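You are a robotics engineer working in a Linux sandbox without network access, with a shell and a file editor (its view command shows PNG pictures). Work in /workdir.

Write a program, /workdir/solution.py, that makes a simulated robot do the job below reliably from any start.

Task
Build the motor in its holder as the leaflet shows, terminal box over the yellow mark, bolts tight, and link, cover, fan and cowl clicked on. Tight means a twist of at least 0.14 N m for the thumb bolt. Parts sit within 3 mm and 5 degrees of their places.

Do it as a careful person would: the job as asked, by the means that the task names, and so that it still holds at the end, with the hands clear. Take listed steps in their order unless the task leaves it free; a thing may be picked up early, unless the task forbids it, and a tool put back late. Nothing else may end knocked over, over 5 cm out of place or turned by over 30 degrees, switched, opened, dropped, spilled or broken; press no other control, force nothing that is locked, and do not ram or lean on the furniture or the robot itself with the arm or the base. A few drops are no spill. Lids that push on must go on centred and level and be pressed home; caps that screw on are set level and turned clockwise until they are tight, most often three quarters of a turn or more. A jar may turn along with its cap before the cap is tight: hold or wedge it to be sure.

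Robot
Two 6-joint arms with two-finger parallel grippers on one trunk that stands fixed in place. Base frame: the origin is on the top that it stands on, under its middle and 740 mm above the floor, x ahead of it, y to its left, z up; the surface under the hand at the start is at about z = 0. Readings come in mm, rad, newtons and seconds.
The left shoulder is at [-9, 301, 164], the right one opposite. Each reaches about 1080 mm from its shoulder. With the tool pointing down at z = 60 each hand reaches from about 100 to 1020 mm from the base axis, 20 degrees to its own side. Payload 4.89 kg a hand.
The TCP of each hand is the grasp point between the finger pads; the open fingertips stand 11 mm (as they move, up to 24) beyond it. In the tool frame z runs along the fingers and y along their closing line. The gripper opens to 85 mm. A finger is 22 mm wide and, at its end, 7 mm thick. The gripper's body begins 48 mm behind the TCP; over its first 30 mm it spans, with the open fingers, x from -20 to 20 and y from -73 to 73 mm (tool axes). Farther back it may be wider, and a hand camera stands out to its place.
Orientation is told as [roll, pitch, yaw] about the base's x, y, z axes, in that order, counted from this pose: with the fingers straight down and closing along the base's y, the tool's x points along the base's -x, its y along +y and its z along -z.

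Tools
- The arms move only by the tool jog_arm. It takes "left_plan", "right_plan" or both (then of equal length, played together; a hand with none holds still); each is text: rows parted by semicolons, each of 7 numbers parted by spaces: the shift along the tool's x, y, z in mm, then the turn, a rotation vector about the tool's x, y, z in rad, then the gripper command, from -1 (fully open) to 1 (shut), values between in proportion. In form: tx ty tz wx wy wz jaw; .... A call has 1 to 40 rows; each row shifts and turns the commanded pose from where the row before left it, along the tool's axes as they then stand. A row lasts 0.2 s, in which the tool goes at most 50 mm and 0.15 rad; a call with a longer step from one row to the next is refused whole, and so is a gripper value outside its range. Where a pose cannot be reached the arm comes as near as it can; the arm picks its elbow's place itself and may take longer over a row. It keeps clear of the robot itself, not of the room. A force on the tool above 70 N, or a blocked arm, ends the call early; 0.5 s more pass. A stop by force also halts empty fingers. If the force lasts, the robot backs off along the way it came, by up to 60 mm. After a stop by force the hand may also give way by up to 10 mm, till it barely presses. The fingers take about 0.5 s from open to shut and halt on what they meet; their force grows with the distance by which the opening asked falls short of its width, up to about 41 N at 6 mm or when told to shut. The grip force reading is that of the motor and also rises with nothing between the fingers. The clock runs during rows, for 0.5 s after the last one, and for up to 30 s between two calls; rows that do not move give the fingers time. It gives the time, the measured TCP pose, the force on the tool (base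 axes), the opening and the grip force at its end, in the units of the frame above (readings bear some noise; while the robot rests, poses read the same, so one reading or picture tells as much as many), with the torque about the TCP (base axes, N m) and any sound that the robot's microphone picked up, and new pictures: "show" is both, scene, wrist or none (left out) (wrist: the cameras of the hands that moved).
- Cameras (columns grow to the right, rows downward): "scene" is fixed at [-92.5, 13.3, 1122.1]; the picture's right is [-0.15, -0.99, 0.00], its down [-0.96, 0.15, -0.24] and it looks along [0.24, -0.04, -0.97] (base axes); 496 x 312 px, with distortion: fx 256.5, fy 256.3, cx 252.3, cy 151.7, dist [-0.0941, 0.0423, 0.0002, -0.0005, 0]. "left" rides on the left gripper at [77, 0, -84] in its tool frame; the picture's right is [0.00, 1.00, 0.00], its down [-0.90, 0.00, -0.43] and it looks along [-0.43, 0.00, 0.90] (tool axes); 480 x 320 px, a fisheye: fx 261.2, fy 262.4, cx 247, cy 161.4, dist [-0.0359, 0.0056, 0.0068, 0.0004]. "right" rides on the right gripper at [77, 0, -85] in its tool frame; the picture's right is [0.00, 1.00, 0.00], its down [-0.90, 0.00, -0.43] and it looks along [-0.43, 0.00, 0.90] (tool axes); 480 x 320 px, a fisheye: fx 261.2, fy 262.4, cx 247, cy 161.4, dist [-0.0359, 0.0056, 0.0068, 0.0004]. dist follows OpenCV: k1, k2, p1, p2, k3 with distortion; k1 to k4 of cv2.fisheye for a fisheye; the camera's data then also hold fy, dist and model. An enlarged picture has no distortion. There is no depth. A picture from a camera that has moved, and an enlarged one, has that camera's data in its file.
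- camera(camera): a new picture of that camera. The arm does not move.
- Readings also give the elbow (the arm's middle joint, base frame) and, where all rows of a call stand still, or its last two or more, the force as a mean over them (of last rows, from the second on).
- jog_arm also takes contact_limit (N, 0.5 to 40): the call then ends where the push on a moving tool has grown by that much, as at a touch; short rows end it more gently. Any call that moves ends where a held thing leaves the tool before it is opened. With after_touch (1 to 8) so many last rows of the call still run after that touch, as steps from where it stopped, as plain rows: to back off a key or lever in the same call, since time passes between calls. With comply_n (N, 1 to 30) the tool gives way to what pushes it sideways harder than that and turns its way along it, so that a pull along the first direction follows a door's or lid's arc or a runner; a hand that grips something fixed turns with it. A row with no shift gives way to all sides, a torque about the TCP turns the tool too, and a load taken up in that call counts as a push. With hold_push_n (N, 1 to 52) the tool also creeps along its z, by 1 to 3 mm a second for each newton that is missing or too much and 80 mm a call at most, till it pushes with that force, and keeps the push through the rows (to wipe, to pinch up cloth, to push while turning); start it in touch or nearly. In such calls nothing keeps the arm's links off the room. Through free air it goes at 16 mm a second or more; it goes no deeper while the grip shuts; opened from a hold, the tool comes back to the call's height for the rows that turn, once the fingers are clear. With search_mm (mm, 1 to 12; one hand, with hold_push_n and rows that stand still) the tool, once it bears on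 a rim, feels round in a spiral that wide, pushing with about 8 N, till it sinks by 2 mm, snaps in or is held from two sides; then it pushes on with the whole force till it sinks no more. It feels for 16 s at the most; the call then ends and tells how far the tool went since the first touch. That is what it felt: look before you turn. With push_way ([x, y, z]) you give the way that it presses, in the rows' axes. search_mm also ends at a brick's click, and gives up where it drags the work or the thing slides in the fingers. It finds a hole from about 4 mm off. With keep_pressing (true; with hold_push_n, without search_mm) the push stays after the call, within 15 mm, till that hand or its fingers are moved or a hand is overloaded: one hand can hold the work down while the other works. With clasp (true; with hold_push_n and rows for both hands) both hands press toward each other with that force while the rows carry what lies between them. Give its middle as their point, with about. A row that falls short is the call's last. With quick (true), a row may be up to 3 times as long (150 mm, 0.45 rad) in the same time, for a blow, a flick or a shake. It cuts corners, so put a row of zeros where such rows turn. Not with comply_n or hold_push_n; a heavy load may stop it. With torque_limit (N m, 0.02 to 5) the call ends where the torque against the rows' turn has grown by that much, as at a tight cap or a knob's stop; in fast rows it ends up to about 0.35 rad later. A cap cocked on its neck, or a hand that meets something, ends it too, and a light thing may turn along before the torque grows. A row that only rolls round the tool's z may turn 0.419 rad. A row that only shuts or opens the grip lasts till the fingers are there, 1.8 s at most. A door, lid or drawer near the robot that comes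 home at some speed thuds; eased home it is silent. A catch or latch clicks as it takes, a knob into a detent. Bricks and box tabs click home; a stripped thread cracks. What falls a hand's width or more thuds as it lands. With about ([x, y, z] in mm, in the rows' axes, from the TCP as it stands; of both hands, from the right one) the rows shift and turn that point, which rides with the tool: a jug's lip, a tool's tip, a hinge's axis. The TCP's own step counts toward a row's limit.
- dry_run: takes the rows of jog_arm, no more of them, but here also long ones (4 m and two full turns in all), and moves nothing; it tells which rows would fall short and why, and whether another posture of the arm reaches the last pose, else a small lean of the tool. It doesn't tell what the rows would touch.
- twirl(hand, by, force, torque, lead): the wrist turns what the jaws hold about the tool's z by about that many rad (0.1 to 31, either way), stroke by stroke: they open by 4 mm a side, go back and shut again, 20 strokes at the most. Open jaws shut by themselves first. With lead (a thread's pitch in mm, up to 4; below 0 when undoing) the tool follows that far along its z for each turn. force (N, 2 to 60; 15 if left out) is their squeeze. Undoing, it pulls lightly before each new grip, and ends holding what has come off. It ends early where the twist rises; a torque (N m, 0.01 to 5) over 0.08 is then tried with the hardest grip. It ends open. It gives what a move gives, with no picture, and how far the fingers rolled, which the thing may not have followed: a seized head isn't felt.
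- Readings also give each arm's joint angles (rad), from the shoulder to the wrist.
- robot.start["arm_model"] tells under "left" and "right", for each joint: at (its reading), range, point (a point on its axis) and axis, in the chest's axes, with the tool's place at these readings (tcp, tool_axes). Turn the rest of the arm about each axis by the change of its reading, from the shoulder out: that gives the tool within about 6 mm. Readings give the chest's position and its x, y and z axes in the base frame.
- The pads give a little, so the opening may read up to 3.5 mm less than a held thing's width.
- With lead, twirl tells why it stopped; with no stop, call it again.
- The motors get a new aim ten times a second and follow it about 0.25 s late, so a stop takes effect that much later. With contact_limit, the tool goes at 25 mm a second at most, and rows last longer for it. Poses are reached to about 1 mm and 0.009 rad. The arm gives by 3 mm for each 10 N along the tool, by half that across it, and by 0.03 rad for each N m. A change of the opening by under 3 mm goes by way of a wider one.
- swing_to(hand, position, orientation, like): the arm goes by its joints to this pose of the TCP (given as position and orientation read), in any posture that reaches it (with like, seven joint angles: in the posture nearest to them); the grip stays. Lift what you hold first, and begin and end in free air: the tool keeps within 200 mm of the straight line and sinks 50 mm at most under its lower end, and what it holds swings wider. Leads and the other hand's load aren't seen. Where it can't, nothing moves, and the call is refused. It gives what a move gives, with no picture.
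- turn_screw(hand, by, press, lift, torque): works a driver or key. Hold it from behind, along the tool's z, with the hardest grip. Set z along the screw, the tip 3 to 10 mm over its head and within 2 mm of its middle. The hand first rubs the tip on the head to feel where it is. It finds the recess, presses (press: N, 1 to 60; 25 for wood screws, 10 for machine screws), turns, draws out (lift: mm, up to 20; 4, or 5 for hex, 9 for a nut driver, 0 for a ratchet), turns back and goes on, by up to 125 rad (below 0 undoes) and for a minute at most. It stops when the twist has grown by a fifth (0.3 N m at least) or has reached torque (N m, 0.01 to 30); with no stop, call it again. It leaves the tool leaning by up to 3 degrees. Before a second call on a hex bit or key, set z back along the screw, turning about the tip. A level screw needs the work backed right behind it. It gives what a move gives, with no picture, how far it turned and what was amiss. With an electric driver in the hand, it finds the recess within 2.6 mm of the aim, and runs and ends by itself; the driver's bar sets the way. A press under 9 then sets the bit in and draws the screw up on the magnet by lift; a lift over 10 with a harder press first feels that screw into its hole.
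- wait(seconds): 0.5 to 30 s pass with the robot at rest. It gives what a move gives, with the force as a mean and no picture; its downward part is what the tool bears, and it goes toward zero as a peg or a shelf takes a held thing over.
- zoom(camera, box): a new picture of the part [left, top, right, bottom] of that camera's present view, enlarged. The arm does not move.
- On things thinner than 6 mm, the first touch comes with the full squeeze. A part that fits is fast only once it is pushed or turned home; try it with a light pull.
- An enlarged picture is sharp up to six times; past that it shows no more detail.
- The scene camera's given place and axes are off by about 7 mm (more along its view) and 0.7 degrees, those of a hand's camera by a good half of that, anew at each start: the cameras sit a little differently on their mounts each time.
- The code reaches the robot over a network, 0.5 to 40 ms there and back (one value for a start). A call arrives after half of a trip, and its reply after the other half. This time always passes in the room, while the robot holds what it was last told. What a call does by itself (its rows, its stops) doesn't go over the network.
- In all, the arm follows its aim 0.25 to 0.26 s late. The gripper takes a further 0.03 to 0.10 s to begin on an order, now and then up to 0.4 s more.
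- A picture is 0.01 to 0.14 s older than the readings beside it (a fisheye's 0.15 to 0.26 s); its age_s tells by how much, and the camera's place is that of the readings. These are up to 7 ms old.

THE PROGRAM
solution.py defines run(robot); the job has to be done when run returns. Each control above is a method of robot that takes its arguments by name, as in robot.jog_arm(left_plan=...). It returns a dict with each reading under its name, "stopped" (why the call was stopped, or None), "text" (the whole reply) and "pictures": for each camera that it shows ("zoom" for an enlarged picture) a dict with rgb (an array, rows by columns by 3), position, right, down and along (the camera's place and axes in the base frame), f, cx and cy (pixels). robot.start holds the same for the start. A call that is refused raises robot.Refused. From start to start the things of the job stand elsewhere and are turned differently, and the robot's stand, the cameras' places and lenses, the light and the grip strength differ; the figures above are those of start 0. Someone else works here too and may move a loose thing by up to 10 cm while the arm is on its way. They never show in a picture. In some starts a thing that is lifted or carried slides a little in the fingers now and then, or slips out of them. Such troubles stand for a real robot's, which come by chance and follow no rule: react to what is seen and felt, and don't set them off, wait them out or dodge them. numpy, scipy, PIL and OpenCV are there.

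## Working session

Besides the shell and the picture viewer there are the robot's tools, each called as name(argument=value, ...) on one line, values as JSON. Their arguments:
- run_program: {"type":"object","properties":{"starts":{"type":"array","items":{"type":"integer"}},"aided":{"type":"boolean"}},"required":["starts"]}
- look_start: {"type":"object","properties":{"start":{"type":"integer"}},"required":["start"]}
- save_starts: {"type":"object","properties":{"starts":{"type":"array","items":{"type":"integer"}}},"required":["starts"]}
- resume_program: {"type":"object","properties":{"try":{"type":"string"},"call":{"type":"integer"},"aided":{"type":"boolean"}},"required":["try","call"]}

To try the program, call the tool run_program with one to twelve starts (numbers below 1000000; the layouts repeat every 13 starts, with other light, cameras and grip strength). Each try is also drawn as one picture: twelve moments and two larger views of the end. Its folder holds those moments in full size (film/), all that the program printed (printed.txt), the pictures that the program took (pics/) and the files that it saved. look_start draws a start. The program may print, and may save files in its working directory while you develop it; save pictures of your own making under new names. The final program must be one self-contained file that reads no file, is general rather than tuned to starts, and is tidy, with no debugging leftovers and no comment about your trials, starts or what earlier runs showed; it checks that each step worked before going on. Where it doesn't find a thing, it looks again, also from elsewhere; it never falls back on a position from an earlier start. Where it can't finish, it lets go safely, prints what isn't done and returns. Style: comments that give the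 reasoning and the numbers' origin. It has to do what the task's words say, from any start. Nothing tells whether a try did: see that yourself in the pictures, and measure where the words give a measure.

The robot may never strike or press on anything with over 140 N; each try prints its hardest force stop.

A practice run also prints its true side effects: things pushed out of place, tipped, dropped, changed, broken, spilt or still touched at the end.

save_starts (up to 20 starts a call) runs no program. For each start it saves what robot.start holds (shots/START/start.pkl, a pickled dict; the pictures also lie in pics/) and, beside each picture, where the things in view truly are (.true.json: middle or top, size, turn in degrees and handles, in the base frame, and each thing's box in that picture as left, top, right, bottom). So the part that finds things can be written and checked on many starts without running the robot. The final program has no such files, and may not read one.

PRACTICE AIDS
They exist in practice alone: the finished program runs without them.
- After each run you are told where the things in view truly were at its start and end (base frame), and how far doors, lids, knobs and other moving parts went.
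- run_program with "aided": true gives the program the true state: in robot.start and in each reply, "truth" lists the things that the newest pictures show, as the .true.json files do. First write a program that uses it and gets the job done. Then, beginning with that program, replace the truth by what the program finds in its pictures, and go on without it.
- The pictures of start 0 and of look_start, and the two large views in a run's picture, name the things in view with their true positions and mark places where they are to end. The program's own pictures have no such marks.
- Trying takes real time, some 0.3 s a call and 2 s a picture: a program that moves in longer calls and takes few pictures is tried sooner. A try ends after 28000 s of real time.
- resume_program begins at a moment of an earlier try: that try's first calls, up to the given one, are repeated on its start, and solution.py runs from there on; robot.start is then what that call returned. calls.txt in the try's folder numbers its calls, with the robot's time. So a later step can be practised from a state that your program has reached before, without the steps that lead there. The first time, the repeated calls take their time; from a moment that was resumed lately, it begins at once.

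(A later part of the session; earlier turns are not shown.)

```bash
cd /workdir && head -c 29000 src/f_job.py
```

```text
# ---------------------------------------------------------------------------
# The job
# ---------------------------------------------------------------------------

# One way to handle a part. grip: the tool's pose in the part's frame; target: where the part is
# put; drop: how far above the target it is let go.
Handling = collections.namedtuple('Handling', 'arm turn width grip target drop')


def tip_corners(width):
    """The corners of the fingertips in the tool frame, opened to go round this width."""
    return [[x, y * (width / 2 + 12), tip_reach(width)] for x in (-11, 11) for y in (-1, 1)]


class Job(Bench):

    def __init__(self, robot):
        super().__init__(robot)
        self.tight = False

    def seat(self, part):
        """Where the part has to go: its ideal seat, moved along with its host where they meet."""
        ideal = self.holder @ part.seat
        if part.host is None:
            return ideal
        mouth = part.host.play @ raised(ideal, part.entry)
        return pose(*mouth[:2, 3], ideal[2, 3], yaw_of(mouth))

    # Choosing a grip

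    def awkwardness(self, arm, part, T, width):
        """A cost for having the open hand at T, and for the way down to it."""
        hand, around = hand_balls(width + 12), self.around(arm)
        clearance = min(arm.clearance(raised(T, dz), hand, around) for dz in (0, 50, 100))
        if clearance < -5:
            return np.inf
        room = self.room(T, hand, part)
        return (max(35 - clearance, 0) ** 2 / 8 + 4 * max(15 - room, 0) + 1000 * (room < 1)
                + self.near_leaflet(moved_balls(T, hand)))

    def handlings(self, part, place, targets, leans=(0, 12, -12, 24, -24, 45, -45)):
        """The ways to bring the part from a place to one of the targets, each with a cost."""
        costs, ways = {}, []

        def cost_at(arm, T, width):
            key = arm, width, (np.round(T, 2) + 0.0).tobytes()
            if key not in costs:
                costs[key] = self.awkwardness(arm, part, T, width)
            return costs[key]

        widths = (part.under if part.overturned() else part.grips).widths
        for lean, arm, (turn, width) in itertools.product(leans, self.arms, widths.items()):
            cost = 5 * abs(lean) + 25 * (arm is not self.arm) + 30 * part.tried.count((arm, turn))
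            pick = place @ part.grip(turn, lean)
            if any(way[0] < cost - 120 for way in ways) or abs(pick[2, 1]) > 0.3 or pick[2, 2] > -0.6:
                continue
            pick = raised(pick, max(1.5 - apply(pick, tip_corners(width))[:, 2].min(), 0))      # clear of the table
            grip, cost = inv(place) @ pick, cost + cost_at(arm, pick, width)
            drop = max(part.drop + part.grips.tips - apply(grip, tip_corners(width))[:, 2].min(), 0)
            for target in targets if cost < np.inf else ():
                to_put = cost_at(arm, raised(target, drop + 5) @ grip, width)
                if to_put < 1000 and apply(target @ grip, tip_corners(width))[:, 2].min() > 0:
                    turning = np.abs(np.diff([arm.coordinates(T)[3] for T in (arm.aim, pick, target @ grip)]))
                    ways.append((cost + to_put + turning.sum(), Handling(arm, turn, width, grip, target, drop)))
        return ways

    def free_spots(self, part):
        """The roomiest place of the table on either side of the holder, each at eight yaws."""
        robot = np.vstack([self.around(arm) for arm in self.arms])

        def roominess(T):
            point = np.array([[0, 0, 10, 0]])
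            return min(self.room(T, point, part), gap(moved_balls(T, point), robot) - 50, 70)

        spots = [max((self.holder @ pose(side * x, y) for x in range(110, 260, 20) for y in range(60, -140, -20)),
                     key=roominess) for side in (-1, 1)]
        return [T @ pose(yaw=yaw * DEG) for T in spots for yaw in range(0, 360, 45)]

    def detours(self, part):
        """Handlings that stand the part on a free spot. If it lies, also those that lay it there
        with room for a hand to lean by 45 degrees, as it must to stand the part up."""
        spots = self.free_spots(part)
        ways = self.handlings(part, part.place, spots if part.shape.height < 50 else [])
        if tilt_of(part.place) > 60 * DEG:
            rest = part.shape.resting(pose(*-part.place[:3, 3]) @ part.place)
            next_ways = [way for T in spots for way in self.handlings(part, T @ rest, [T @ rest], (45, -45))]
            targets = [way.target for _, way in sorted(next_ways, key=lambda way: way[0])[:6]]
            ways += [(cost + 100, way) for cost, way in self.handlings(part, part.place, targets, (90, -90))]
        return [(cost + 150, way) for cost, way in ways]

    def choose(self, part):
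        """The best handling that dry_run agrees to. A part that is hard to get at, or lies so that
        no grip suits its seat, takes a detour. An overturned one has only to be picked up."""
        if part.overturned():
            ways = self.handlings(part, part.place, [part.place])
        else:
            seat, spins = self.seat(part), range(0, 360, part.shape.period or 30)
            ways = self.handlings(part, part.place, [seat @ pose(yaw=spin * DEG) for spin in spins])
            if not any(cost < 200 for cost, _ in ways):
                ways += self.detours(part)
        for _, way in sorted(ways, key=lambda way: way[0])[:60]:
            self.take(way.arm)
            way.arm.opening = way.width + 12
            try:
                routes = [self.route(self.above(part, T, way)) + [T @ way.grip] for T in (part.place, way.target)]
            except Trouble:
                continue
            if all(way.arm.can_go(route) for route in routes):
                part.tried.append((way.arm, way.turn))
                return way
        raise Trouble('neither hand can get at it')

    def above(self, part, T, way):
        """The tool over the part at T, with a good view of it past the fingers."""
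        tool = at_height(T @ way.grip, max(part.shape.top(T) + 45, 72))
        while self.room(tool, hand_balls(way.width + 12)) < 14:
            tool = raised(tool, 10)
        return tool

    # Seeing a part

    def look_at(self, part, T, reach):
        shape = part.shape
        return self.look(apply(T, [0, 0, 0.65 * shape.height]), max(shape.radius, 0.45 * shape.height) + reach + 4)

    def match(self, views, part, guesses, reach, shift, lift, tilt=0.0, turn=0.0):
        """The part's pose in close pictures, and the share of its edges met: 0.5 to 0.95 for a true
        match, under 0.2 where there is nothing. The last four arguments tell how far the pose may
        change in each way."""
        upright_and_round = not part.shape.period and tilt_of(guesses[0]) < 20 * DEG
        spread = [shift, shift, lift, tilt, tilt, 0 if upright_and_round else turn]
        return locate(views, part.shape, guesses, reach, spread, self.things(part))

    def inspect(self, part, lead):
        """The part's pose near the lead, however it lies and on whatever, or None. One picture
        cannot tell that, so it is looked at from four sides."""
        shape, at = part.shape, apply(lead, part.shape.middle)
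        self.take(max(self.arms, key=lambda arm: len(self.stands(arm, at)) + 3.5 * (arm is self.arm)))
        views = self.look_round(at, max(shape.radius, shape.height / 2) + 50)
        found = [c for view in views[::2] for rest in part.rests(True) for c in candidates(view, at, 100, shape, rest)]
        found.sort(key=lambda c: -c[0])
        fits = [self.match(views, part, shape.turnings(T, 8), 15, 10, 10, 0.2, 0.2)
                for T in [lead] + [T for _, T in found if self.unclaimed(part, T)][:6]]
        fits = [(T, share) for T, share in fits if self.unclaimed(part, T) or self.in_seat(part, T)]
        return max(fits + [(None, 0.45)], key=lambda fit: fit[1])[0]

    def search(self, part):
        """Follow the leads to a part; if there are none, look over the whole table for some."""
        if not part.leads:
            self.survey()
        while part.leads:
            part.place = None
            part.place = self.inspect(part, part.leads.pop(0))
            if part.place is not None:
                part.leads = []
        if part.place is None:
            raise Trouble('it was not found')

    def lose(self, part, *leads):
        part.place, part.leads = None, list(leads)
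        self.disturbed.add(part.shape)

    def in_seat(self, part, T):
        return norm(apply(T - self.seat(part), part.shape.middle)[:2]) < 4

    def sight_loose(self, part):
        """Find out exactly where the part is, from just above it."""
        view = self.look_at(part, part.place, 14)
        guesses = part.shape.turnings(part.place, 6) if tilt_of(part.place) < 3 * DEG else [part.place]
        T, share = self.match([view], part, guesses, 14, 10, 0, turn=0.2)
        if share < 0.4:
            self.lose(part)
            raise Trouble('it is not where it was seen')
        part.place = T

    def sight_held(self, part, held):
        """The part's pose in the tool frame as the hand's camera sees it."""
        view = self.look_at(part, self.arm.measured() @ held, 8)
        T, share = self.match([view], part, [view.tool @ held], 1, 1, 0.5, 0.03, 0.03)
        return inv(view.tool) @ T if share > 0.35 else held

    def sight_slid(self, part, seen):
        """Like sight_held, for a part that may have slid since it was seen. Its weight draws it
        straight down, so any other move has to fit the picture clearly better."""
        view = self.look_at(part, self.arm.measured() @ seen, 8)
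        T, share = self.match([view], part, [raised(view.tool @ seen, -dz) for dz in range(0, 10, 2)], 1, 0, 4)
        free, better = self.match([view], part, [T], 5, 2, 0.5, 0.08, 0.03)
        if better > share + 0.25:
            T, share = free, better
        return inv(view.tool) @ T if share > 0.35 else seen

    def sight_fitted(self, part, seat):
        """True if the part that was let go in its seat shows there. One picture tells height poorly,
        so that is taken as it was felt. Only a ring, which was dropped, is checked for it: its four
        circles tell it to 0.5 mm. It may use up half of the task's 3 mm and 5 degrees."""
        view = self.look_at(part, seat, 8)
        if part.drop:
            T, share = self.match([view], part, [raised(seat, dz) for dz in (0, 3, 6, 10)], 6, 3, 3, 0.1)
            return share > 0.4 and abs((T - seat)[2, 3]) < 1.5 and tilt_of(T) < 2.5 * DEG
        T, share = self.match([view], part, [seat], 3, 2, 0, 0.02, 0.03)
        if share > 0.4:
            part.place = T
        return share > 0.2

    # Handling a part

    def check_hold(self, way):
        if not self.arm.holds(way.width):
            raise Trouble('it is not in the fingers (%.1f mm)' % self.arm.width())

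    def pick(self, part, way):
        """Grip the part and lift it off its pin or out of its hole. Gives its pose in the tool
        frame, and that pose as seen."""
        arm, T = self.arm, part.place @ way.grip
        arm.settle(at_height(T, part.shape.top(part.place) + 30))
        if arm.lower(T[2, 3], step=3) and arm.aim[2, 3] > T[2, 3] + 4:
            raise Trouble('the fingers met something')
        arm.set_opening(0)
        self.check_hold(way)
        # The fingers centre the part and turn it square; along their faces it stays where it was.
        held = inv(way.grip)
        held[[0, 2], 3] = (inv(arm.measured()) @ part.place)[[0, 2], 3]
        seen = self.sight_held(part, held)
        arm.move(raised(arm.aim, 40), step=12)
        self.check_hold(way)
        return held, seen

    def insert(self, part, way, held, seen):
        """Bring the held part to its seat; it is there when it has sunk far enough (or clicked)."""
        arm, force = self.arm, 18 if part.click else 8       # the catches take at 6 to 12 N
        arm.heard = ''
        for _ in range(3):
            self.travel(raised(way.target, part.entry + 18) @ inv(held), (part, held))
            self.check_hold(way)
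            now = self.sight_slid(part, seen)
            held, seen = now @ inv(seen) @ held, now
            home = way.target @ inv(held)
            deep_enough = home[2, 3] + way.drop + 2.5
            arm.settle(raised(home, part.entry + 4))
            arm.lower(home[2, 3] - 4)
            arm.press(force)
            self.check_hold(way)
            if arm.aim[2, 3] > deep_enough and 'snap' not in arm.heard:
                arm.feel_in(force + 2)
            if 'snap' in arm.heard if part.click else arm.aim[2, 3] < deep_enough:
                return
            arm.move(at_height(arm.aim, home[2, 3] + part.entry + 18), step=6)
        raise Trouble('it would not go in')

    def hand_over(self, part, way, held):
        """Right an overturned part: this hand swings inward until it points up, over the middle of
        the table, and the other takes the part from above. Gives the handling that sets it down."""
        giver, taker = self.arm, self.other(self.arm)
        meeting, aside = giver.polar(-56 * DEG, 420, 480), taker.polar(25 * DEG, 300, 580)
        swing = [meeting @ pose(pitch=angle * DEG) for angle in range(0, 205, 6)]
        swing = swing[:np.argmin([tilt_of(T @ held) for T in swing]) + 1]
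        # The hands grip across each other; their 22 mm wide fingers pass only on a wider part.
        width = part.grips.widths.get((way.turn + 90) % 360, way.width)
        tips = part.grips.tips if way.width > 23 else part.under.tips + 1
        grips = [pose(0, 0, tips + tip_reach(width), (way.turn + turn) * DEG) @ DOWN for turn in (-90, 90)]
        grip = min(grips, key=lambda grip: abs(taker.posture(swing[-1] @ held @ grip)['twist']))
        self.travel(meeting, (part, held))
        taker.opening = width + 14
        taker.move(*taker.parking_way()[::-1], aside)
        try:
            if giver.follow(swing + swing[-1:]):
                raise Trouble('the hand could not turn it over')
            T = giver.measured() @ held @ grip
            taker.move(at_height(T, aside[2, 3]))
            taker.settle(raised(T, 25))
            taker.lower(T[2, 3], step=3)
            taker.set_opening(0)
            if not taker.holds(width):
                taker.set_opening(width + 14)
                raise Trouble('the other hand missed it')
            giver.set_opening(way.width + 14)
        finally:
            taker.move(at_height(taker.aim, aside[2, 3]), aside, step=30)
            giver.follow(swing[np.argmax([T[:3, 2] @ giver.aim[:3, 2] for T in swing])::-1])
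            self.arm, idle = (giver, taker) if taker.opening else (taker, giver)
            idle.opening = 85
            idle.move(*idle.parking_way())
        target = min(self.free_spots(part), key=lambda T: self.awkwardness(taker, part, T @ grip, width))
        return Handling(taker, None, width, grip, target, 0)

    def set_down(self, part, place, held):
        arm, T = self.arm, place @ inv(held)
        self.travel(raised(T, 50), (part, held))
        arm.settle(raised(T, 36))
        arm.lower(T[2, 3] - 4)
        part.place = place

    def let_go(self, width):
        """Open a little, and rise until there is room to open wide."""
        arm, swept = self.arm, np.vstack([hand_balls(opening) for opening in range(10, 86, 15)])
        arm.set_opening(width + 10)
        T = raised(arm.aim, 30)
        while self.room(T, swept) < 14:
            T = raised(T, 5)
        arm.move(T, step=20)
        arm.set_opening(85)

    def carry(self, part, way):
        """Pick the part up and put it where the handling says. If that fails while it is held, it
        is put back. If it fell, it will be looked for where it was picked and under the hand."""
        origin = part.place
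        try:
            held, seen = self.pick(part, way)
            if part.overturned():
                way = self.hand_over(part, way, held)
                origin, held = way.target, inv(way.grip)
            if self.in_seat(part, way.target):
                self.insert(part, way, held, seen)
                part.place = way.target
            else:
                self.set_down(part, way.target, held)
        except Trouble:
            below = self.arm.aim @ inv(way.grip)
            below = way.target if self.in_seat(part, below) else at_height(below, 0)
            self.lose(part, *[below][:int(norm((below - origin)[:2, 3]) > 50)], origin)
            if self.arm.holds(way.width):
                self.set_down(part, origin, inv(way.grip))
                part.leads = [origin]
            raise
        finally:
            self.let_go(way.width)

    def tamp(self, part, seat):
        """Press a ring down with the fingertips, on both sides of the shaft. True if they get down
        to where its top should be, and no farther."""
        arm = self.arm
        arm.opening = 13
        T = pose(*apply(seat, [0, 0, part.shape.height + tip_reach(13)]), yaw_of(arm.aim @ DOWN)) @ DOWN
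        arm.settle(at_height(T, arm.aim[2, 3] + 10))
        arm.lower(T[2, 3] - 4)
        arm.press(10)
        high = (arm.aim - T)[2, 3]
        self.let_go(3)
        return -3 < high < 1

    def attempt(self, part):
        """One go at a part. True once it is fitted."""
        if part.place is None or part.leads:
            self.search(part)
        seat = self.seat(part)
        if not (part.drop and self.in_seat(part, part.place)):      # a ring there needs only tamping
            way, expected = self.choose(part), part.place
            self.travel(self.above(part, part.place, way))
            self.sight_loose(part)
            if norm(as_vector(inv(expected) @ part.place)[3:]) > 15 * DEG:
                return False        # it lies otherwise than the grip was chosen for
            self.carry(part, way)
            if not self.in_seat(part, part.place):
                return False
            seat = way.target
        part.place = seat
        if not (self.sight_fitted(part, seat) or part.click or part.drop and self.tamp(part, seat)):
            self.lose(part, seat)
            raise Trouble('it does not sit right')
        spin = pose(yaw=yaw_of(seat) - yaw_of(self.seat(part)))
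        part.play = part.place @ inv(self.holder @ part.seat @ spin)
        return True

    # The bolts

    def over_bolt(self, bolt):
        """Bring the open fingers round the bolt's head, in the middle of the widest turn that the
        hand has room for there, and give that turn. Their tips stay over the rear shield's rim."""
        arm, hand, around = self.arm, hand_balls(30), self.around(self.arm)
        x, y, top = apply(bolt.place, [0, 0, BOLT.height])
        poses = [pose(x, y, top - 7 + tip_reach(20), yaw * DEG) @ DOWN for yaw in range(0, 360, 10)]
        poses.sort(key=lambda T: arm.coordinates(T)[3])
        runs = itertools.groupby(poses, key=lambda T: arm.clearance(T, hand, around) > 15)
        free = max((list(run) for clear, run in runs if clear), key=len, default=[])
        if len(free) < 12:
            raise Trouble('the %s hand has no room to turn it' % arm.side)
        T = free[len(free) // 2]
        arm.opening = 32
        self.travel(raised(T, 30))
        arm.settle(raised(T, 12))
        if arm.lower(T[2, 3], step=3) and arm.aim[2, 3] > T[2, 3] + 2:
            raise Trouble('the fingers met something')
        return (len(free) - 2) * 10 * DEG

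    def run_down(self, bolt):
        """Give the bolt 3.5 of its 4 turns (1 mm each) in long strokes with a light grip."""
        arm, total = self.arm, 3.5 * 2 * np.pi
        strokes = int(np.ceil(total / self.over_bolt(bolt)))
        sweep = total / strokes

        def roll(angle, sink=0.0, **options):
            n = int(np.ceil(abs(angle) / 0.4))
            return arm.follow([arm.aim @ pose(0, 0, sink * i / n, angle * i / n) for i in range(1, n + 1)], **options)

        for stroke in range(strokes):
            roll(-sweep if stroke else -sweep / 2)
            arm.set_opening(15.5)
            stop = roll(sweep, sweep / (2 * np.pi), torque_limit=0.2)
            arm.set_opening(29)
            if stop:
                break
        self.let_go(20)
        bolt.place = raised(bolt.place, -3.5)

    def tighten(self, bolt):
        """Turn the bolt until it takes 0.2 N m: the 0.14 asked for, and twice the reading's noise
        on top. Gives how far it still turned."""
        arm = self.arm
        self.over_bolt(bolt)
        reply = arm.call('twirl', hand=arm.side, by=9, force=15, torque=0.2, lead=1.0)
        arm.aim = arm.measured()
        self.let_go(20)
        if 'torque asked for' not in (reply['stopped'] or ''):
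            raise Trouble('the %s is not tight yet' % bolt.name)
        return float(reply['fingers rolled'])

    def fasten(self, bolts):
        """One bolt done up alone levers the rear shield out of its seat, so both are run down first.
        Then they are tightened in turn until one of them no longer gives."""
        for bolt in reversed(bolts):
            self.run_down(bolt)
        other_is_tight = False
        for bolt in bolts * 5:
            try:
                self.tight = abs(self.tighten(bolt)) < 0.3 and other_is_tight
                other_is_tight = True
            except Trouble as trouble:
                print(trouble)
                other_is_tight = False
            if self.tight:
                return
        raise Trouble('the bolts do not get tight')

    # The whole of it

    def fit(self, part):
        for _ in range(10):
            try:
                if self.attempt(part):
                    print('%s: fitted' % part.name)
                    return
            except (Trouble, self.robot.Refused) as trouble:
                print('%s: %s' % (part.name, trouble))
        raise Trouble('the %s could not be fitted' % part.name)

    def build(self):
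        bolts = [p for p in self.parts if p.shape is BOLT]
        for part in self.parts:
            self.fit(part)
            if part is bolts[-1]:
                self.fasten(bolts)
                print('bolts: tight')

    def stand_clear(self):
        if self.arm:
            self.arm.follow(self.arm.path([at_height(self.arm.aim, max(self.arm.aim[2, 3], 300))]))


def run(robot):
    job = Job(robot)
    try:
        job.build()
        print('The motor is built.')
    except (Trouble, robot.Refused) as trouble:
        missing = [p.name for p in job.parts if p.play is None] + ['tightening the bolts'] * (not job.tight)
        print('Stopped: %s. Not done: %s.' % (trouble, ', '.join(missing)))
    job.stand_clear()
```

```bash
cd /workdir && tail -c +29001 src/f_job.py; cat dev/hooks.py dev/dbg.py
```

```text
# ---- development only: log every fit ----
_locate=locate
_fits=None
def locate(views,shape,guesses,reach,spread,others=()):
    global _fits
    t=_time.process_time()
    T,share=_locate(views,shape,guesses,reach,spread,others)
    nm=lambda s:[k for k,v in globals().items() if v is s][0]
    f=_sys._getframe(1);job=f.f_locals['self'];part=f.f_locals.get('part');g=f.f_back if part else f
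    why=g.f_code.co_name if g.f_code.co_name[0]!='<' else g.f_back.f_code.co_name
    _fits=_fits or open('fits.pkl','wb')
    _pickle.dump(dict(n=views[0].n,ns=[v.n for v in views],why=why,part=part and part.name,shape=nm(shape),guesses=guesses,reach=reach,spread=spread,others=[(nm(s),P) for s,P in others],T=T,share=share,mount=views[0].mount,holder=job.holder),_fits);_fits.flush()
    print('  FIT #%d'%views[0].n,why,nm(shape),'share %.2f'%share,'mid',apply(T,shape.middle).round(1),'tilt %.1f yaw %.0f'%(tilt_of(T)/DEG,yaw_of(T)/DEG),'d',apply(T-guesses[0],shape.middle).round(1),'cpu %.1f'%(_time.process_time()-t))
    return T,share
_look=Bench.look
def _l(s,*a):
    v=_look(s,*a);v.n=s.robot.n;return v
Bench.look=_l
_cal=Bench.calibrate
def _c(s):
    _cal(s);print('  CAL',s.arm.side,as_vector(inv(MOUNT)@s.arm.mount)*[1,1,1,57.3,57.3,57.3],s.holder[:2,3],yaw_of(s.holder)/DEG)
Bench.calibrate=_c
_as=Bench.assign
def _a(s,loose,found):
    _as(s,loose,found);print('  ASSIGN',' '.join('%s%s%s'%(p.name.split()[-1],None if p.place is None else apply(p.place,p.shape.middle).round().astype(int).tolist(),'?'*len(p.leads)) for p in loose).replace(', ',','))
Bench.assign=_a
_in=Job.inspect
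def _i(s,part,lead):
    T=_in(s,part,lead);tr=[(t['centre'],t['tilt']) for t in s.robot.truth if part.name.split()[-1] in t['name'].split()[-1] and (t['name']==part.name or 'shield' not in t['name'])]
    print('  INSPECT',part.name,'lead',apply(lead,part.shape.middle).round(),'->',T is not None and (apply(T,part.shape.middle).round(1).tolist(),round(tilt_of(T)/DEG)),'true',tr);return T
Job.inspect=_i
_ch=Job.choose
def _c2(s,part):
    t=_time.process_time();w=_ch(s,part);g=w.grip
    print('  CHOOSE',part.name,s.arm.side,w.turn,'' if s.in_seat(part,w.target) else 'RELOCATE','lean %.0f'%(tilt_of(g@DOWN)/DEG),'drop %.1f'%w.drop,'cost %.0f %.0f'%(s.awkwardness(s.arm,part,part.place@g,w.width),s.awkwardness(s.arm,part,raised(w.target,w.drop+5)@g,w.width)),'cpu %.1f'%(_time.process_time()-t));return w
Job.choose=_c2

# ---- development only ----
import sys as _sys, pickle as _pickle, time as _time
class _Rec:
    def __init__(s,robot):
        s._r=robot;s.start=robot.start;s.Refused=robot.Refused;s.n=0;s.f=open('log.pkl','wb');s.truth={}
        s._t(robot.start)
    def _t(s,r):
        if 'truth' in r: s.truth=r['truth']
    def __getattr__(s,name):
        def f(**k):
            r=getattr(s._r,name)(**k);s.n+=1;s._t(r)
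            q=dict(r)
            if q.get('pictures'):
                q['pictures']={c:dict(p,rgb=cv2.imencode('.png',np.asarray(p['rgb'],np.uint8))[1]) for c,p in q['pictures'].items()}
            _pickle.dump((s.n,name,k,q),s.f);s.f.flush()
            side=k.get('hand') or ('left' if 'left_plan' in k else 'right')
            if side+'_position' in r:
                ex=' | '.join(l[:150] for l in r['text'].split('\n') if not l.startswith(('left_','right_','chest','clock','pictures','left joints','right joints','force stops')))
                print('   #%d %.0fs %s %s'%(s.n,r['clock'],name[:5],side[0]),r[side+'_position'],r[side+'_orientation'],'F',r.get(side+'_mean force',r[side+'_force']),'T',r[side+'_ft_torque'],'w',r[side+'_grip_width'],r[side+'_gripper_force'],{a:b for a,b in k.items() if 'plan' not in a} or '',ex)
            else: print('   #%d %s'%(s.n,name),k if name!='dry_run' else r['text'][:150])
            return r
        return f
_run=run
def run(robot):
    real=_sys.stdout
    _sys.stdout=open("out.txt","w",buffering=1)
    np.set_printoptions(precision=2,suppress=True,linewidth=200)
    t=_time.time()
    try: _run(_Rec(robot))
    finally:
        print('real time %.0f cpu %.0f'%(_time.time()-t,_time.process_time()))
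        _sys.stdout=real
        print(''.join([l for l in open('out.txt') if not l.startswith(' ')][-6:])[-700:])
```

```bash
cd /workdir && ls runs | tail -14; grep -v -E '^   #' runs/025_start15/out.txt | cut -c1-200 | tail -50
```

```text
024_start7
024_start9
025_start11
025_start13
025_start14
025_start15
025_start16
025_start17
025_start18
025_start19
025_start21
025_start22
025_start23
025_start25
rotor: fitted
  CHOOSE sleeve right 0  lean 0 drop 8.0 cost 56 56 cpu 1.2
  FIT #229 sight_loose SLEEVE share 0.77 mid [380.4 294.9  18. ] tilt 0.0 yaw 0 d [ 4.2 -1.3 -0. ] cpu 0.1
  FIT #234 sight_held SLEEVE share 0.67 mid [380.6 294.5  18. ] tilt 0.4 yaw 0 d [0.2 0.  0. ] cpu 0.0
  FIT #237 sight_slid SLEEVE share 0.67 mid [196.6 -28.6 146.3] tilt 0.4 yaw 0 d [ 0.  -0.  -0.1] cpu 0.1
  FIT #237 sight_slid SLEEVE share 0.74 mid [196.6 -28.6 146.3] tilt 1.2 yaw 0 d [-0.  0.  0.] cpu 0.1
  FIT #246 sight_fitted SLEEVE share 0.95 mid [197.8 -29.4  83. ] tilt 0.1 yaw 0 d [-0.4 -0.1 -0. ] cpu 0.1
sleeve: fitted
  CHOOSE second bearing right 0  lean 0 drop 2.0 cost 33 38 cpu 1.1
  FIT #250 sight_loose BEARING share 0.94 mid [330.2 282.   17. ] tilt 0.0 yaw -0 d [ 2.7 -1.8  0. ] cpu 0.1
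  FIT #255 sight_held BEARING share 0.95 mid [330.5 281.3  17. ] tilt 0.3 yaw 0 d [0.3 0.1 0. ] cpu 0.1
  FIT #258 sight_slid BEARING share 0.93 mid [198.3 -30.8 146.6] tilt 0.3 yaw 0 d [ 0. -0.  0.] cpu 0.1
  FIT #258 sight_slid BEARING share 0.94 mid [198.3 -30.9 146.6] tilt 0.8 yaw 0 d [-0. -0.  0.] cpu 0.1
  FIT #268 sight_fitted BEARING share 0.87 mid [197.9 -29.8  92. ] tilt 0.1 yaw 0 d [-0.3 -0.5 -0. ] cpu 0.1
second bearing: fitted
  CHOOSE rear shield right 330  lean 12 drop 0.0 cost 0 12 cpu 0.2
  FIT #272 sight_loose REAR_SHIELD share 0.73 mid [  27.6 -182.4   12.9] tilt 0.0 yaw 67 d [-3.6 -3.6  0. ] cpu 0.5
  FIT #277 sight_held REAR_SHIELD share 0.72 mid [  28.1 -183.4   12.9] tilt 0.2 yaw 67 d [-0.1 -0.2 -0. ] cpu 0.0
  FIT #280 sight_slid REAR_SHIELD share 0.57 mid [199.7 -28.4 152.7] tilt 0.3 yaw 90 d [0. 0. 0.] cpu 0.2
  FIT #280 sight_slid REAR_SHIELD share 0.63 mid [199.7 -28.4 152.6] tilt 0.2 yaw 90 d [ 0.  0. -0.] cpu 0.1
  FIT #290 sight_fitted REAR_SHIELD share 0.53 mid [197.7 -30.4  97.9] tilt 0.0 yaw 90 d [-0.2 -0.7 -0. ] cpu 0.1
rear shield: fitted
  CHOOSE first bolt right 90  lean 0 drop 0.0 cost 0 9 cpu 0.9
  FIT #294 sight_loose BOLT share 0.81 mid [ 290.5 -269.7   42.5] tilt 0.0 yaw -0 d [1.8 5.3 0. ] cpu 0.1
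  FIT #299 sight_held BOLT share 0.65 mid [ 290.1 -269.4   42.5] tilt 0.2 yaw -0 d [-0.   0.2  0. ] cpu 0.0
  FIT #302 sight_slid BOLT share 0.69 mid [195.7   8.9 162.3] tilt 0.4 yaw 0 d [ 0.  -0.  -1.7] cpu 0.1
  FIT #302 sight_slid BOLT share 0.72 mid [195.7   8.7 162.3] tilt 0.2 yaw 0 d [-0.  -0.2 -0. ] cpu 0.1
  FIT #312 sight_fitted BOLT share 0.23 mid [201.1  11.6  85.5] tilt 0.2 yaw 0 d [3.7 2.  0. ] cpu 0.1
first bolt: fitted
  CHOOSE second bolt right 90  lean 0 drop 0.0 cost 0 9 cpu 1.2
  FIT #316 sight_loose BOLT share 0.81 mid [ 322.5 -162.4   42.5] tilt 0.0 yaw -0 d [1.3 5.1 0. ] cpu 0.1
  FIT #321 sight_held BOLT share 0.69 mid [ 323.  -162.1   42.5] tilt 0.2 yaw -0 d [-0.1  0.2  0. ] cpu 0.0
  FIT #324 sight_slid BOLT share 0.65 mid [198.9 -69.5 161.5] tilt 0.3 yaw 0 d [-0.  0. -0.] cpu 0.1
  FIT #324 sight_slid BOLT share 0.65 mid [198.8 -69.8 161.5] tilt 0.8 yaw 0 d [-0.1 -0.3 -0. ] cpu 0.1
  FIT #333 sight_slid BOLT share 0.44 mid [196.9 -70.5 162.6] tilt 0.4 yaw 0 d [-0.   0.   1.1] cpu 0.1
  FIT #333 sight_slid BOLT share 0.49 mid [196.7 -70.4 162.5] tilt 0.5 yaw 0 d [-0.1  0.  -0. ] cpu 0.1
  FIT #341 sight_fitted BOLT share 0.23 mid [200.  -72.6  85.5] tilt 0.1 yaw 0 d [ 2.  -2.2 -0. ] cpu 0.1
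second bolt: fitted
the first bolt is not tight yet
the second bolt is not tight yet
the first bolt is not tight yet
the second bolt is not tight yet
the first bolt is not tight yet
the second bolt is not tight yet
the first bolt is not tight yet
the second bolt is not tight yet
the first bolt is not tight yet
the second bolt is not tight yet
Stopped: the bolts do not get tight. Not done: fan, cowl, tightening the bolts.
real time 1334 cpu 43
```

```bash
cd /workdir && cat tools/common.py tools/show.py tools/mock.py; ls runs/025_start15 runs/025_start15/film
```

```text
import pickle,glob,sys,os,json,re,time,collections
import numpy as np, cv2
np.set_printoptions(precision=2,suppress=True,linewidth=200)
for _f in sorted(glob.glob('/workdir/src/*.py')): exec(compile(open(_f).read(),_f,'exec'))
def rundir(run,start=None): return glob.glob('/workdir/runs/%03d_start%s'%(run,'*' if start is None else start))[0]
def starts(run): return sorted(int(d.split('start')[-1]) for d in glob.glob('/workdir/runs/%03d_start*'%run))
def load(run,start=None):
    f=open(rundir(run,start)+'/log.pkl','rb');out={};last={}
    while True:
        try:n,name,k,r=pickle.load(f)
        except Exception:break
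        if 'left_position' in r:last=r
        r['name']=name;r['args']=k;r['last']=last;out[n]=r
    return out
def pic(r):
    p=dict(list(r['pictures'].values())[0]);p['rgb']=cv2.imdecode(p['rgb'],1);return p
def vw(r,mounts=None):
    s=r['args']['camera'];v=View(pic(r),r['last'][s+'_position'],mounts[s] if mounts else MOUNT,r['last'][s+'_grip_width']);v.side=s;return v
def overlay(v,items,sc=2,others=(),gain=1.4):
    im=cv2.resize(np.clip(v.picture['rgb'][...,::-1]*float(gain),0,255).astype(np.uint8),None,fx=sc,fy=sc,interpolation=cv2.INTER_CUBIC if sc>=1 else cv2.INTER_AREA)
    for sh,T in items:
        uv,n,s=sh.drawn(v,T,others)
        for u in uv[s]: cv2.circle(im,tuple(np.round(((u+.5)*sc-.5)*16).astype(int)),int(12*max(sc,1)),(255,0,255),-1,cv2.LINE_AA,4)
    return im
def label(im,t):
    cv2.putText(im,t,(3,14),0,.45,(0,255,255),1);return im
def mont(ims,cols,out='/workdir/tmp/a.png'):
    h=max(i.shape[0] for i in ims);w=max(i.shape[1] for i in ims)
    M=np.zeros(((len(ims)+cols-1)//cols*h,cols*w,3),np.uint8)
    for k,i in enumerate(ims): M[k//cols*h:k//cols*h+i.shape[0],k%cols*w:k%cols*w+i.shape[1]]=i
    cv2.imwrite(out,M)
def truth0(layout):
    th={}
    for f in glob.glob(f'/workdir/shots/{layout%13}/pics/*.true.json'):
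        for t in json.load(open(f))['things']: th[(t['name'],tuple(t['centre']))]=t
    return list(th.values())
def tpose(t):
    T=pose(*t['centre'][:2],t['foot_top_z'][0],t['yaw']*DEG)
    return T@pose(0,12.5) if 'stator' in t['name'] else T
KIND={'drive shield':DRIVE_SHIELD,'ball bearing':BEARING,'small stator':STATOR,'delta link':LINK,'terminal cover':COVER,'rotor':ROTOR,'spacer sleeve':SLEEVE,'rear shield':REAR_SHIELD,'thumb bolt':BOLT,'fan':FAN,'fan cowl':COWL,'drilled block':BLOCK,'holder':HOLDER}
FLOOR={'ball bearing':13,'spacer sleeve':13,'rotor':4,'thumb bolt':4}
def fits(run,start):
    out=[]
    try:f=open(rundir(run,start)+'/fits.pkl','rb')
    except OSError:return out
    while True:
        try:out.append(pickle.load(f))
        except Exception:return out
def fview(L,f):
    r=L[f['n']];return vw(r,{r['args']['camera']:f['mount']})
def ftruth(L,f):
    c=[t for t in L[f['n']].get('truth',[]) if KIND.get(t['name']) is globals()[f['shape']]]
    return min(c,key=lambda t:norm((tpose(t)-f['T'])[:3,3])) if c else None
# show.py run shape why(or -) max cols scale [mode: fit|true|none] [start]
exec(open('/workdir/tools/common.py').read())
run=int(sys.argv[1]);ims=[];mode=sys.argv[7] if len(sys.argv)>7 else 'fit'
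for s in (map(int,sys.argv[8:]) if sys.argv[8:] else starts(run)):
    L=load(run,s)
    for f in fits(run,s):
        if f['shape'] in sys.argv[2].split(',') and (sys.argv[3]=='-' or any(w in f['why'] for w in sys.argv[3].split(','))):
            v=fview(L,f);t=ftruth(L,f)
            it=[] if mode=='none' else [(globals()[f['shape']],tpose(t) if mode=='true' and t else f['T'])]
            ims.append(label(overlay(v,it,float(sys.argv[6]),[(globals()[a],P) for a,P in f['others']],gain=1.5),'%d #%d %s %.2f'%(s,f['n'],f['why'][6:],f['share'])))
m=int(sys.argv[4])
if len(ims)>m: ims=[ims[i] for i in np.linspace(0,len(ims)-1,m).round().astype(int)]
mont(ims,int(sys.argv[5]))
exec(open('/workdir/tools/common.py').read())
HOLD={s:max(out['holder'],key=lambda c:c[0])[1] for s,out,th,_ in pickle.load(open('/workdir/tmp/det.pkl','rb'))}
TH={s:th for s,out,th,_ in pickle.load(open('/workdir/tmp/det.pkl','rb'))}
HOLD[1]=pose(198.25,20.1,0,-1.569);TH[1]=truth0(1)+[dict(name='fan cowl',centre=[183,-325,12],foot_top_z=[0,25],yaw=0)]
class Fake:
    Refused=ValueError
    def __init__(s,l):
        s.start=pickle.load(open(f'/workdir/shots/{l}/start.pkl','rb'));s.rows=0
        s.T={a:Arm(s,a,s.start).measured() for a in('left','right')};s.w={'left':85,'right':85};s.wd={}
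    def rep(s):
        r=dict(stopped=None,text='',heard='snap')
        for a,T in s.T.items():
            r[a+'_position']=T[:3,3];r[a+'_orientation']=Rotation.from_matrix((T@DOWN)[:3,:3]).as_euler('xyz');r[a+'_grip_width']=s.w[a]
        return r
    def jog_arm(s,**k):
        a='left' if 'left_plan' in k else 'right'
        for row in k[a+'_plan'].split(';'):
            v=np.array(row.split(),float);assert norm(v[:3])<=50 and (norm(v[3:6])<=.15 or norm(v[3:5])<1e-4 and abs(v[5])<.419),v
            s.T[a]=s.T[a]@nudge(v[:6]);s.w[a]=max((1-v[6])*42.5,s.wd.get(a,0));s.rows+=1
            assert s.T[a][2,2]>0 or abs(Arm(s,a,s.start).posture(s.T[a])['twist'])<172*DEG
        return s.rep()
    def twirl(s,**k):return dict(s.rep(),stopped='the twist at the wrist rose to the torque asked for',**{'fingers rolled':0.1})
    def dry_run(s,**k):
        assert len(list(k.values())[0].split(';'))<=40
        return dict(text='ok')
class MJ(Job):
    def survey(s):
        th=list(TH[s.l]);s.holder=s.W@HOLD[s.l]
        for p in s.parts:
            t=[t for t in th if KIND.get(t['name']) is p.shape][0];th=[u for u in th if u['name']!=t['name'] or norm(np.subtract(u['centre'],t['centre']))>5];p.place=s.W@tpose(t)
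            if not p.shape.period:p.place=pose(*p.place[:3,3])
        s.infer_racks();assert len(s.racks)==2
        for arm in s.arms:
            s.take(arm)
            for n in (0,1):s.travel(s.station(arm,n))
            s.log.append(str(len(s.look_round(apply(s.holder,[0,-4,25]),90)))+'/%d'%len(s.stands(arm,apply(s.holder,[0,-4,25]))))
    def look(s,*a):return None
    def sight_loose(s,p):pass
    def sight_slid(s,p,h):return h
    def sight_held(s,p,h):return h
    def sight_fitted(s,p,seat):return True
    def attempt(s,p):
        if s.holder is None:s.survey()
        if REST and not p.tried:
            r=p.rests(True);k=min(REST,len(r)-1) if REST>0 else -1
            xy=p.place[:2,3] if not p.floor else s.free_spots(p)[0][:2,3] if p.drop else s.racks[BLOCK][:2,3]+[-70,0]
            p.place=pose(*xy,0,np.random.rand()*7)@r[k]
        return Job.attempt(s,p)
    def hand_over(s,p,w,h):
        s.robot.wd[s.other(s.arm).side]=p.grips.widths.get((w.turn+90)%360,w.width);return Job.hand_over(s,p,w,h)
    def choose(s,part):
        w=Job.choose(s,part);g=w.grip;s.robot.wd[s.arm.side]=w.width
        s.log.append('%s%s%s%s:%.0f/%.0f'%(part.name.split()[-1][:3],s.arm.side[0].upper(),'' if s.in_seat(part,w.target) else '*','^%.0f'%(tilt_of(g@DOWN)/DEG) if tilt_of(g@DOWN)>.01 else '',s.awkwardness(s.arm,part,part.place@g,w.width),s.awkwardness(s.arm,part,raised(w.target,w.drop+5)@g,w.width)));return w
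REST=int(os.environ.get('REST',0))
if __name__=='__main__':
  for l in map(int,sys.argv[1:]) if sys.argv[1:] else range(13):
    t=time.process_time();R=Fake(l);J=MJ(R);J.l=l;J.log=[];J.W=np.eye(4)
    import io,contextlib
    o=io.StringIO()
    try:
        with contextlib.redirect_stdout(o):J.build()
    except Trouble as e: J.log.append('TROUBLE '+str(e))
    print(l,'rows',R.rows,'cpu %.0f'%(time.process_time()-t),' '.join(J.log),[x for x in o.getvalue().split('\n') if x and 'fitted' not in x and 'tight' not in x])
runs/025_start15:
calls.txt
film
film.png
fits.pkl
log.pkl
out.txt
pics
printed.txt
solution.py

runs/025_start15/film:
00_0s.png
01_28s.png
02_56s.png
03_100s.png
04_127s.png
05_162s.png
06_207s.png
07_258s.png
08_321s.png
09_451s.png
10_561s.png
11_671s.png
```

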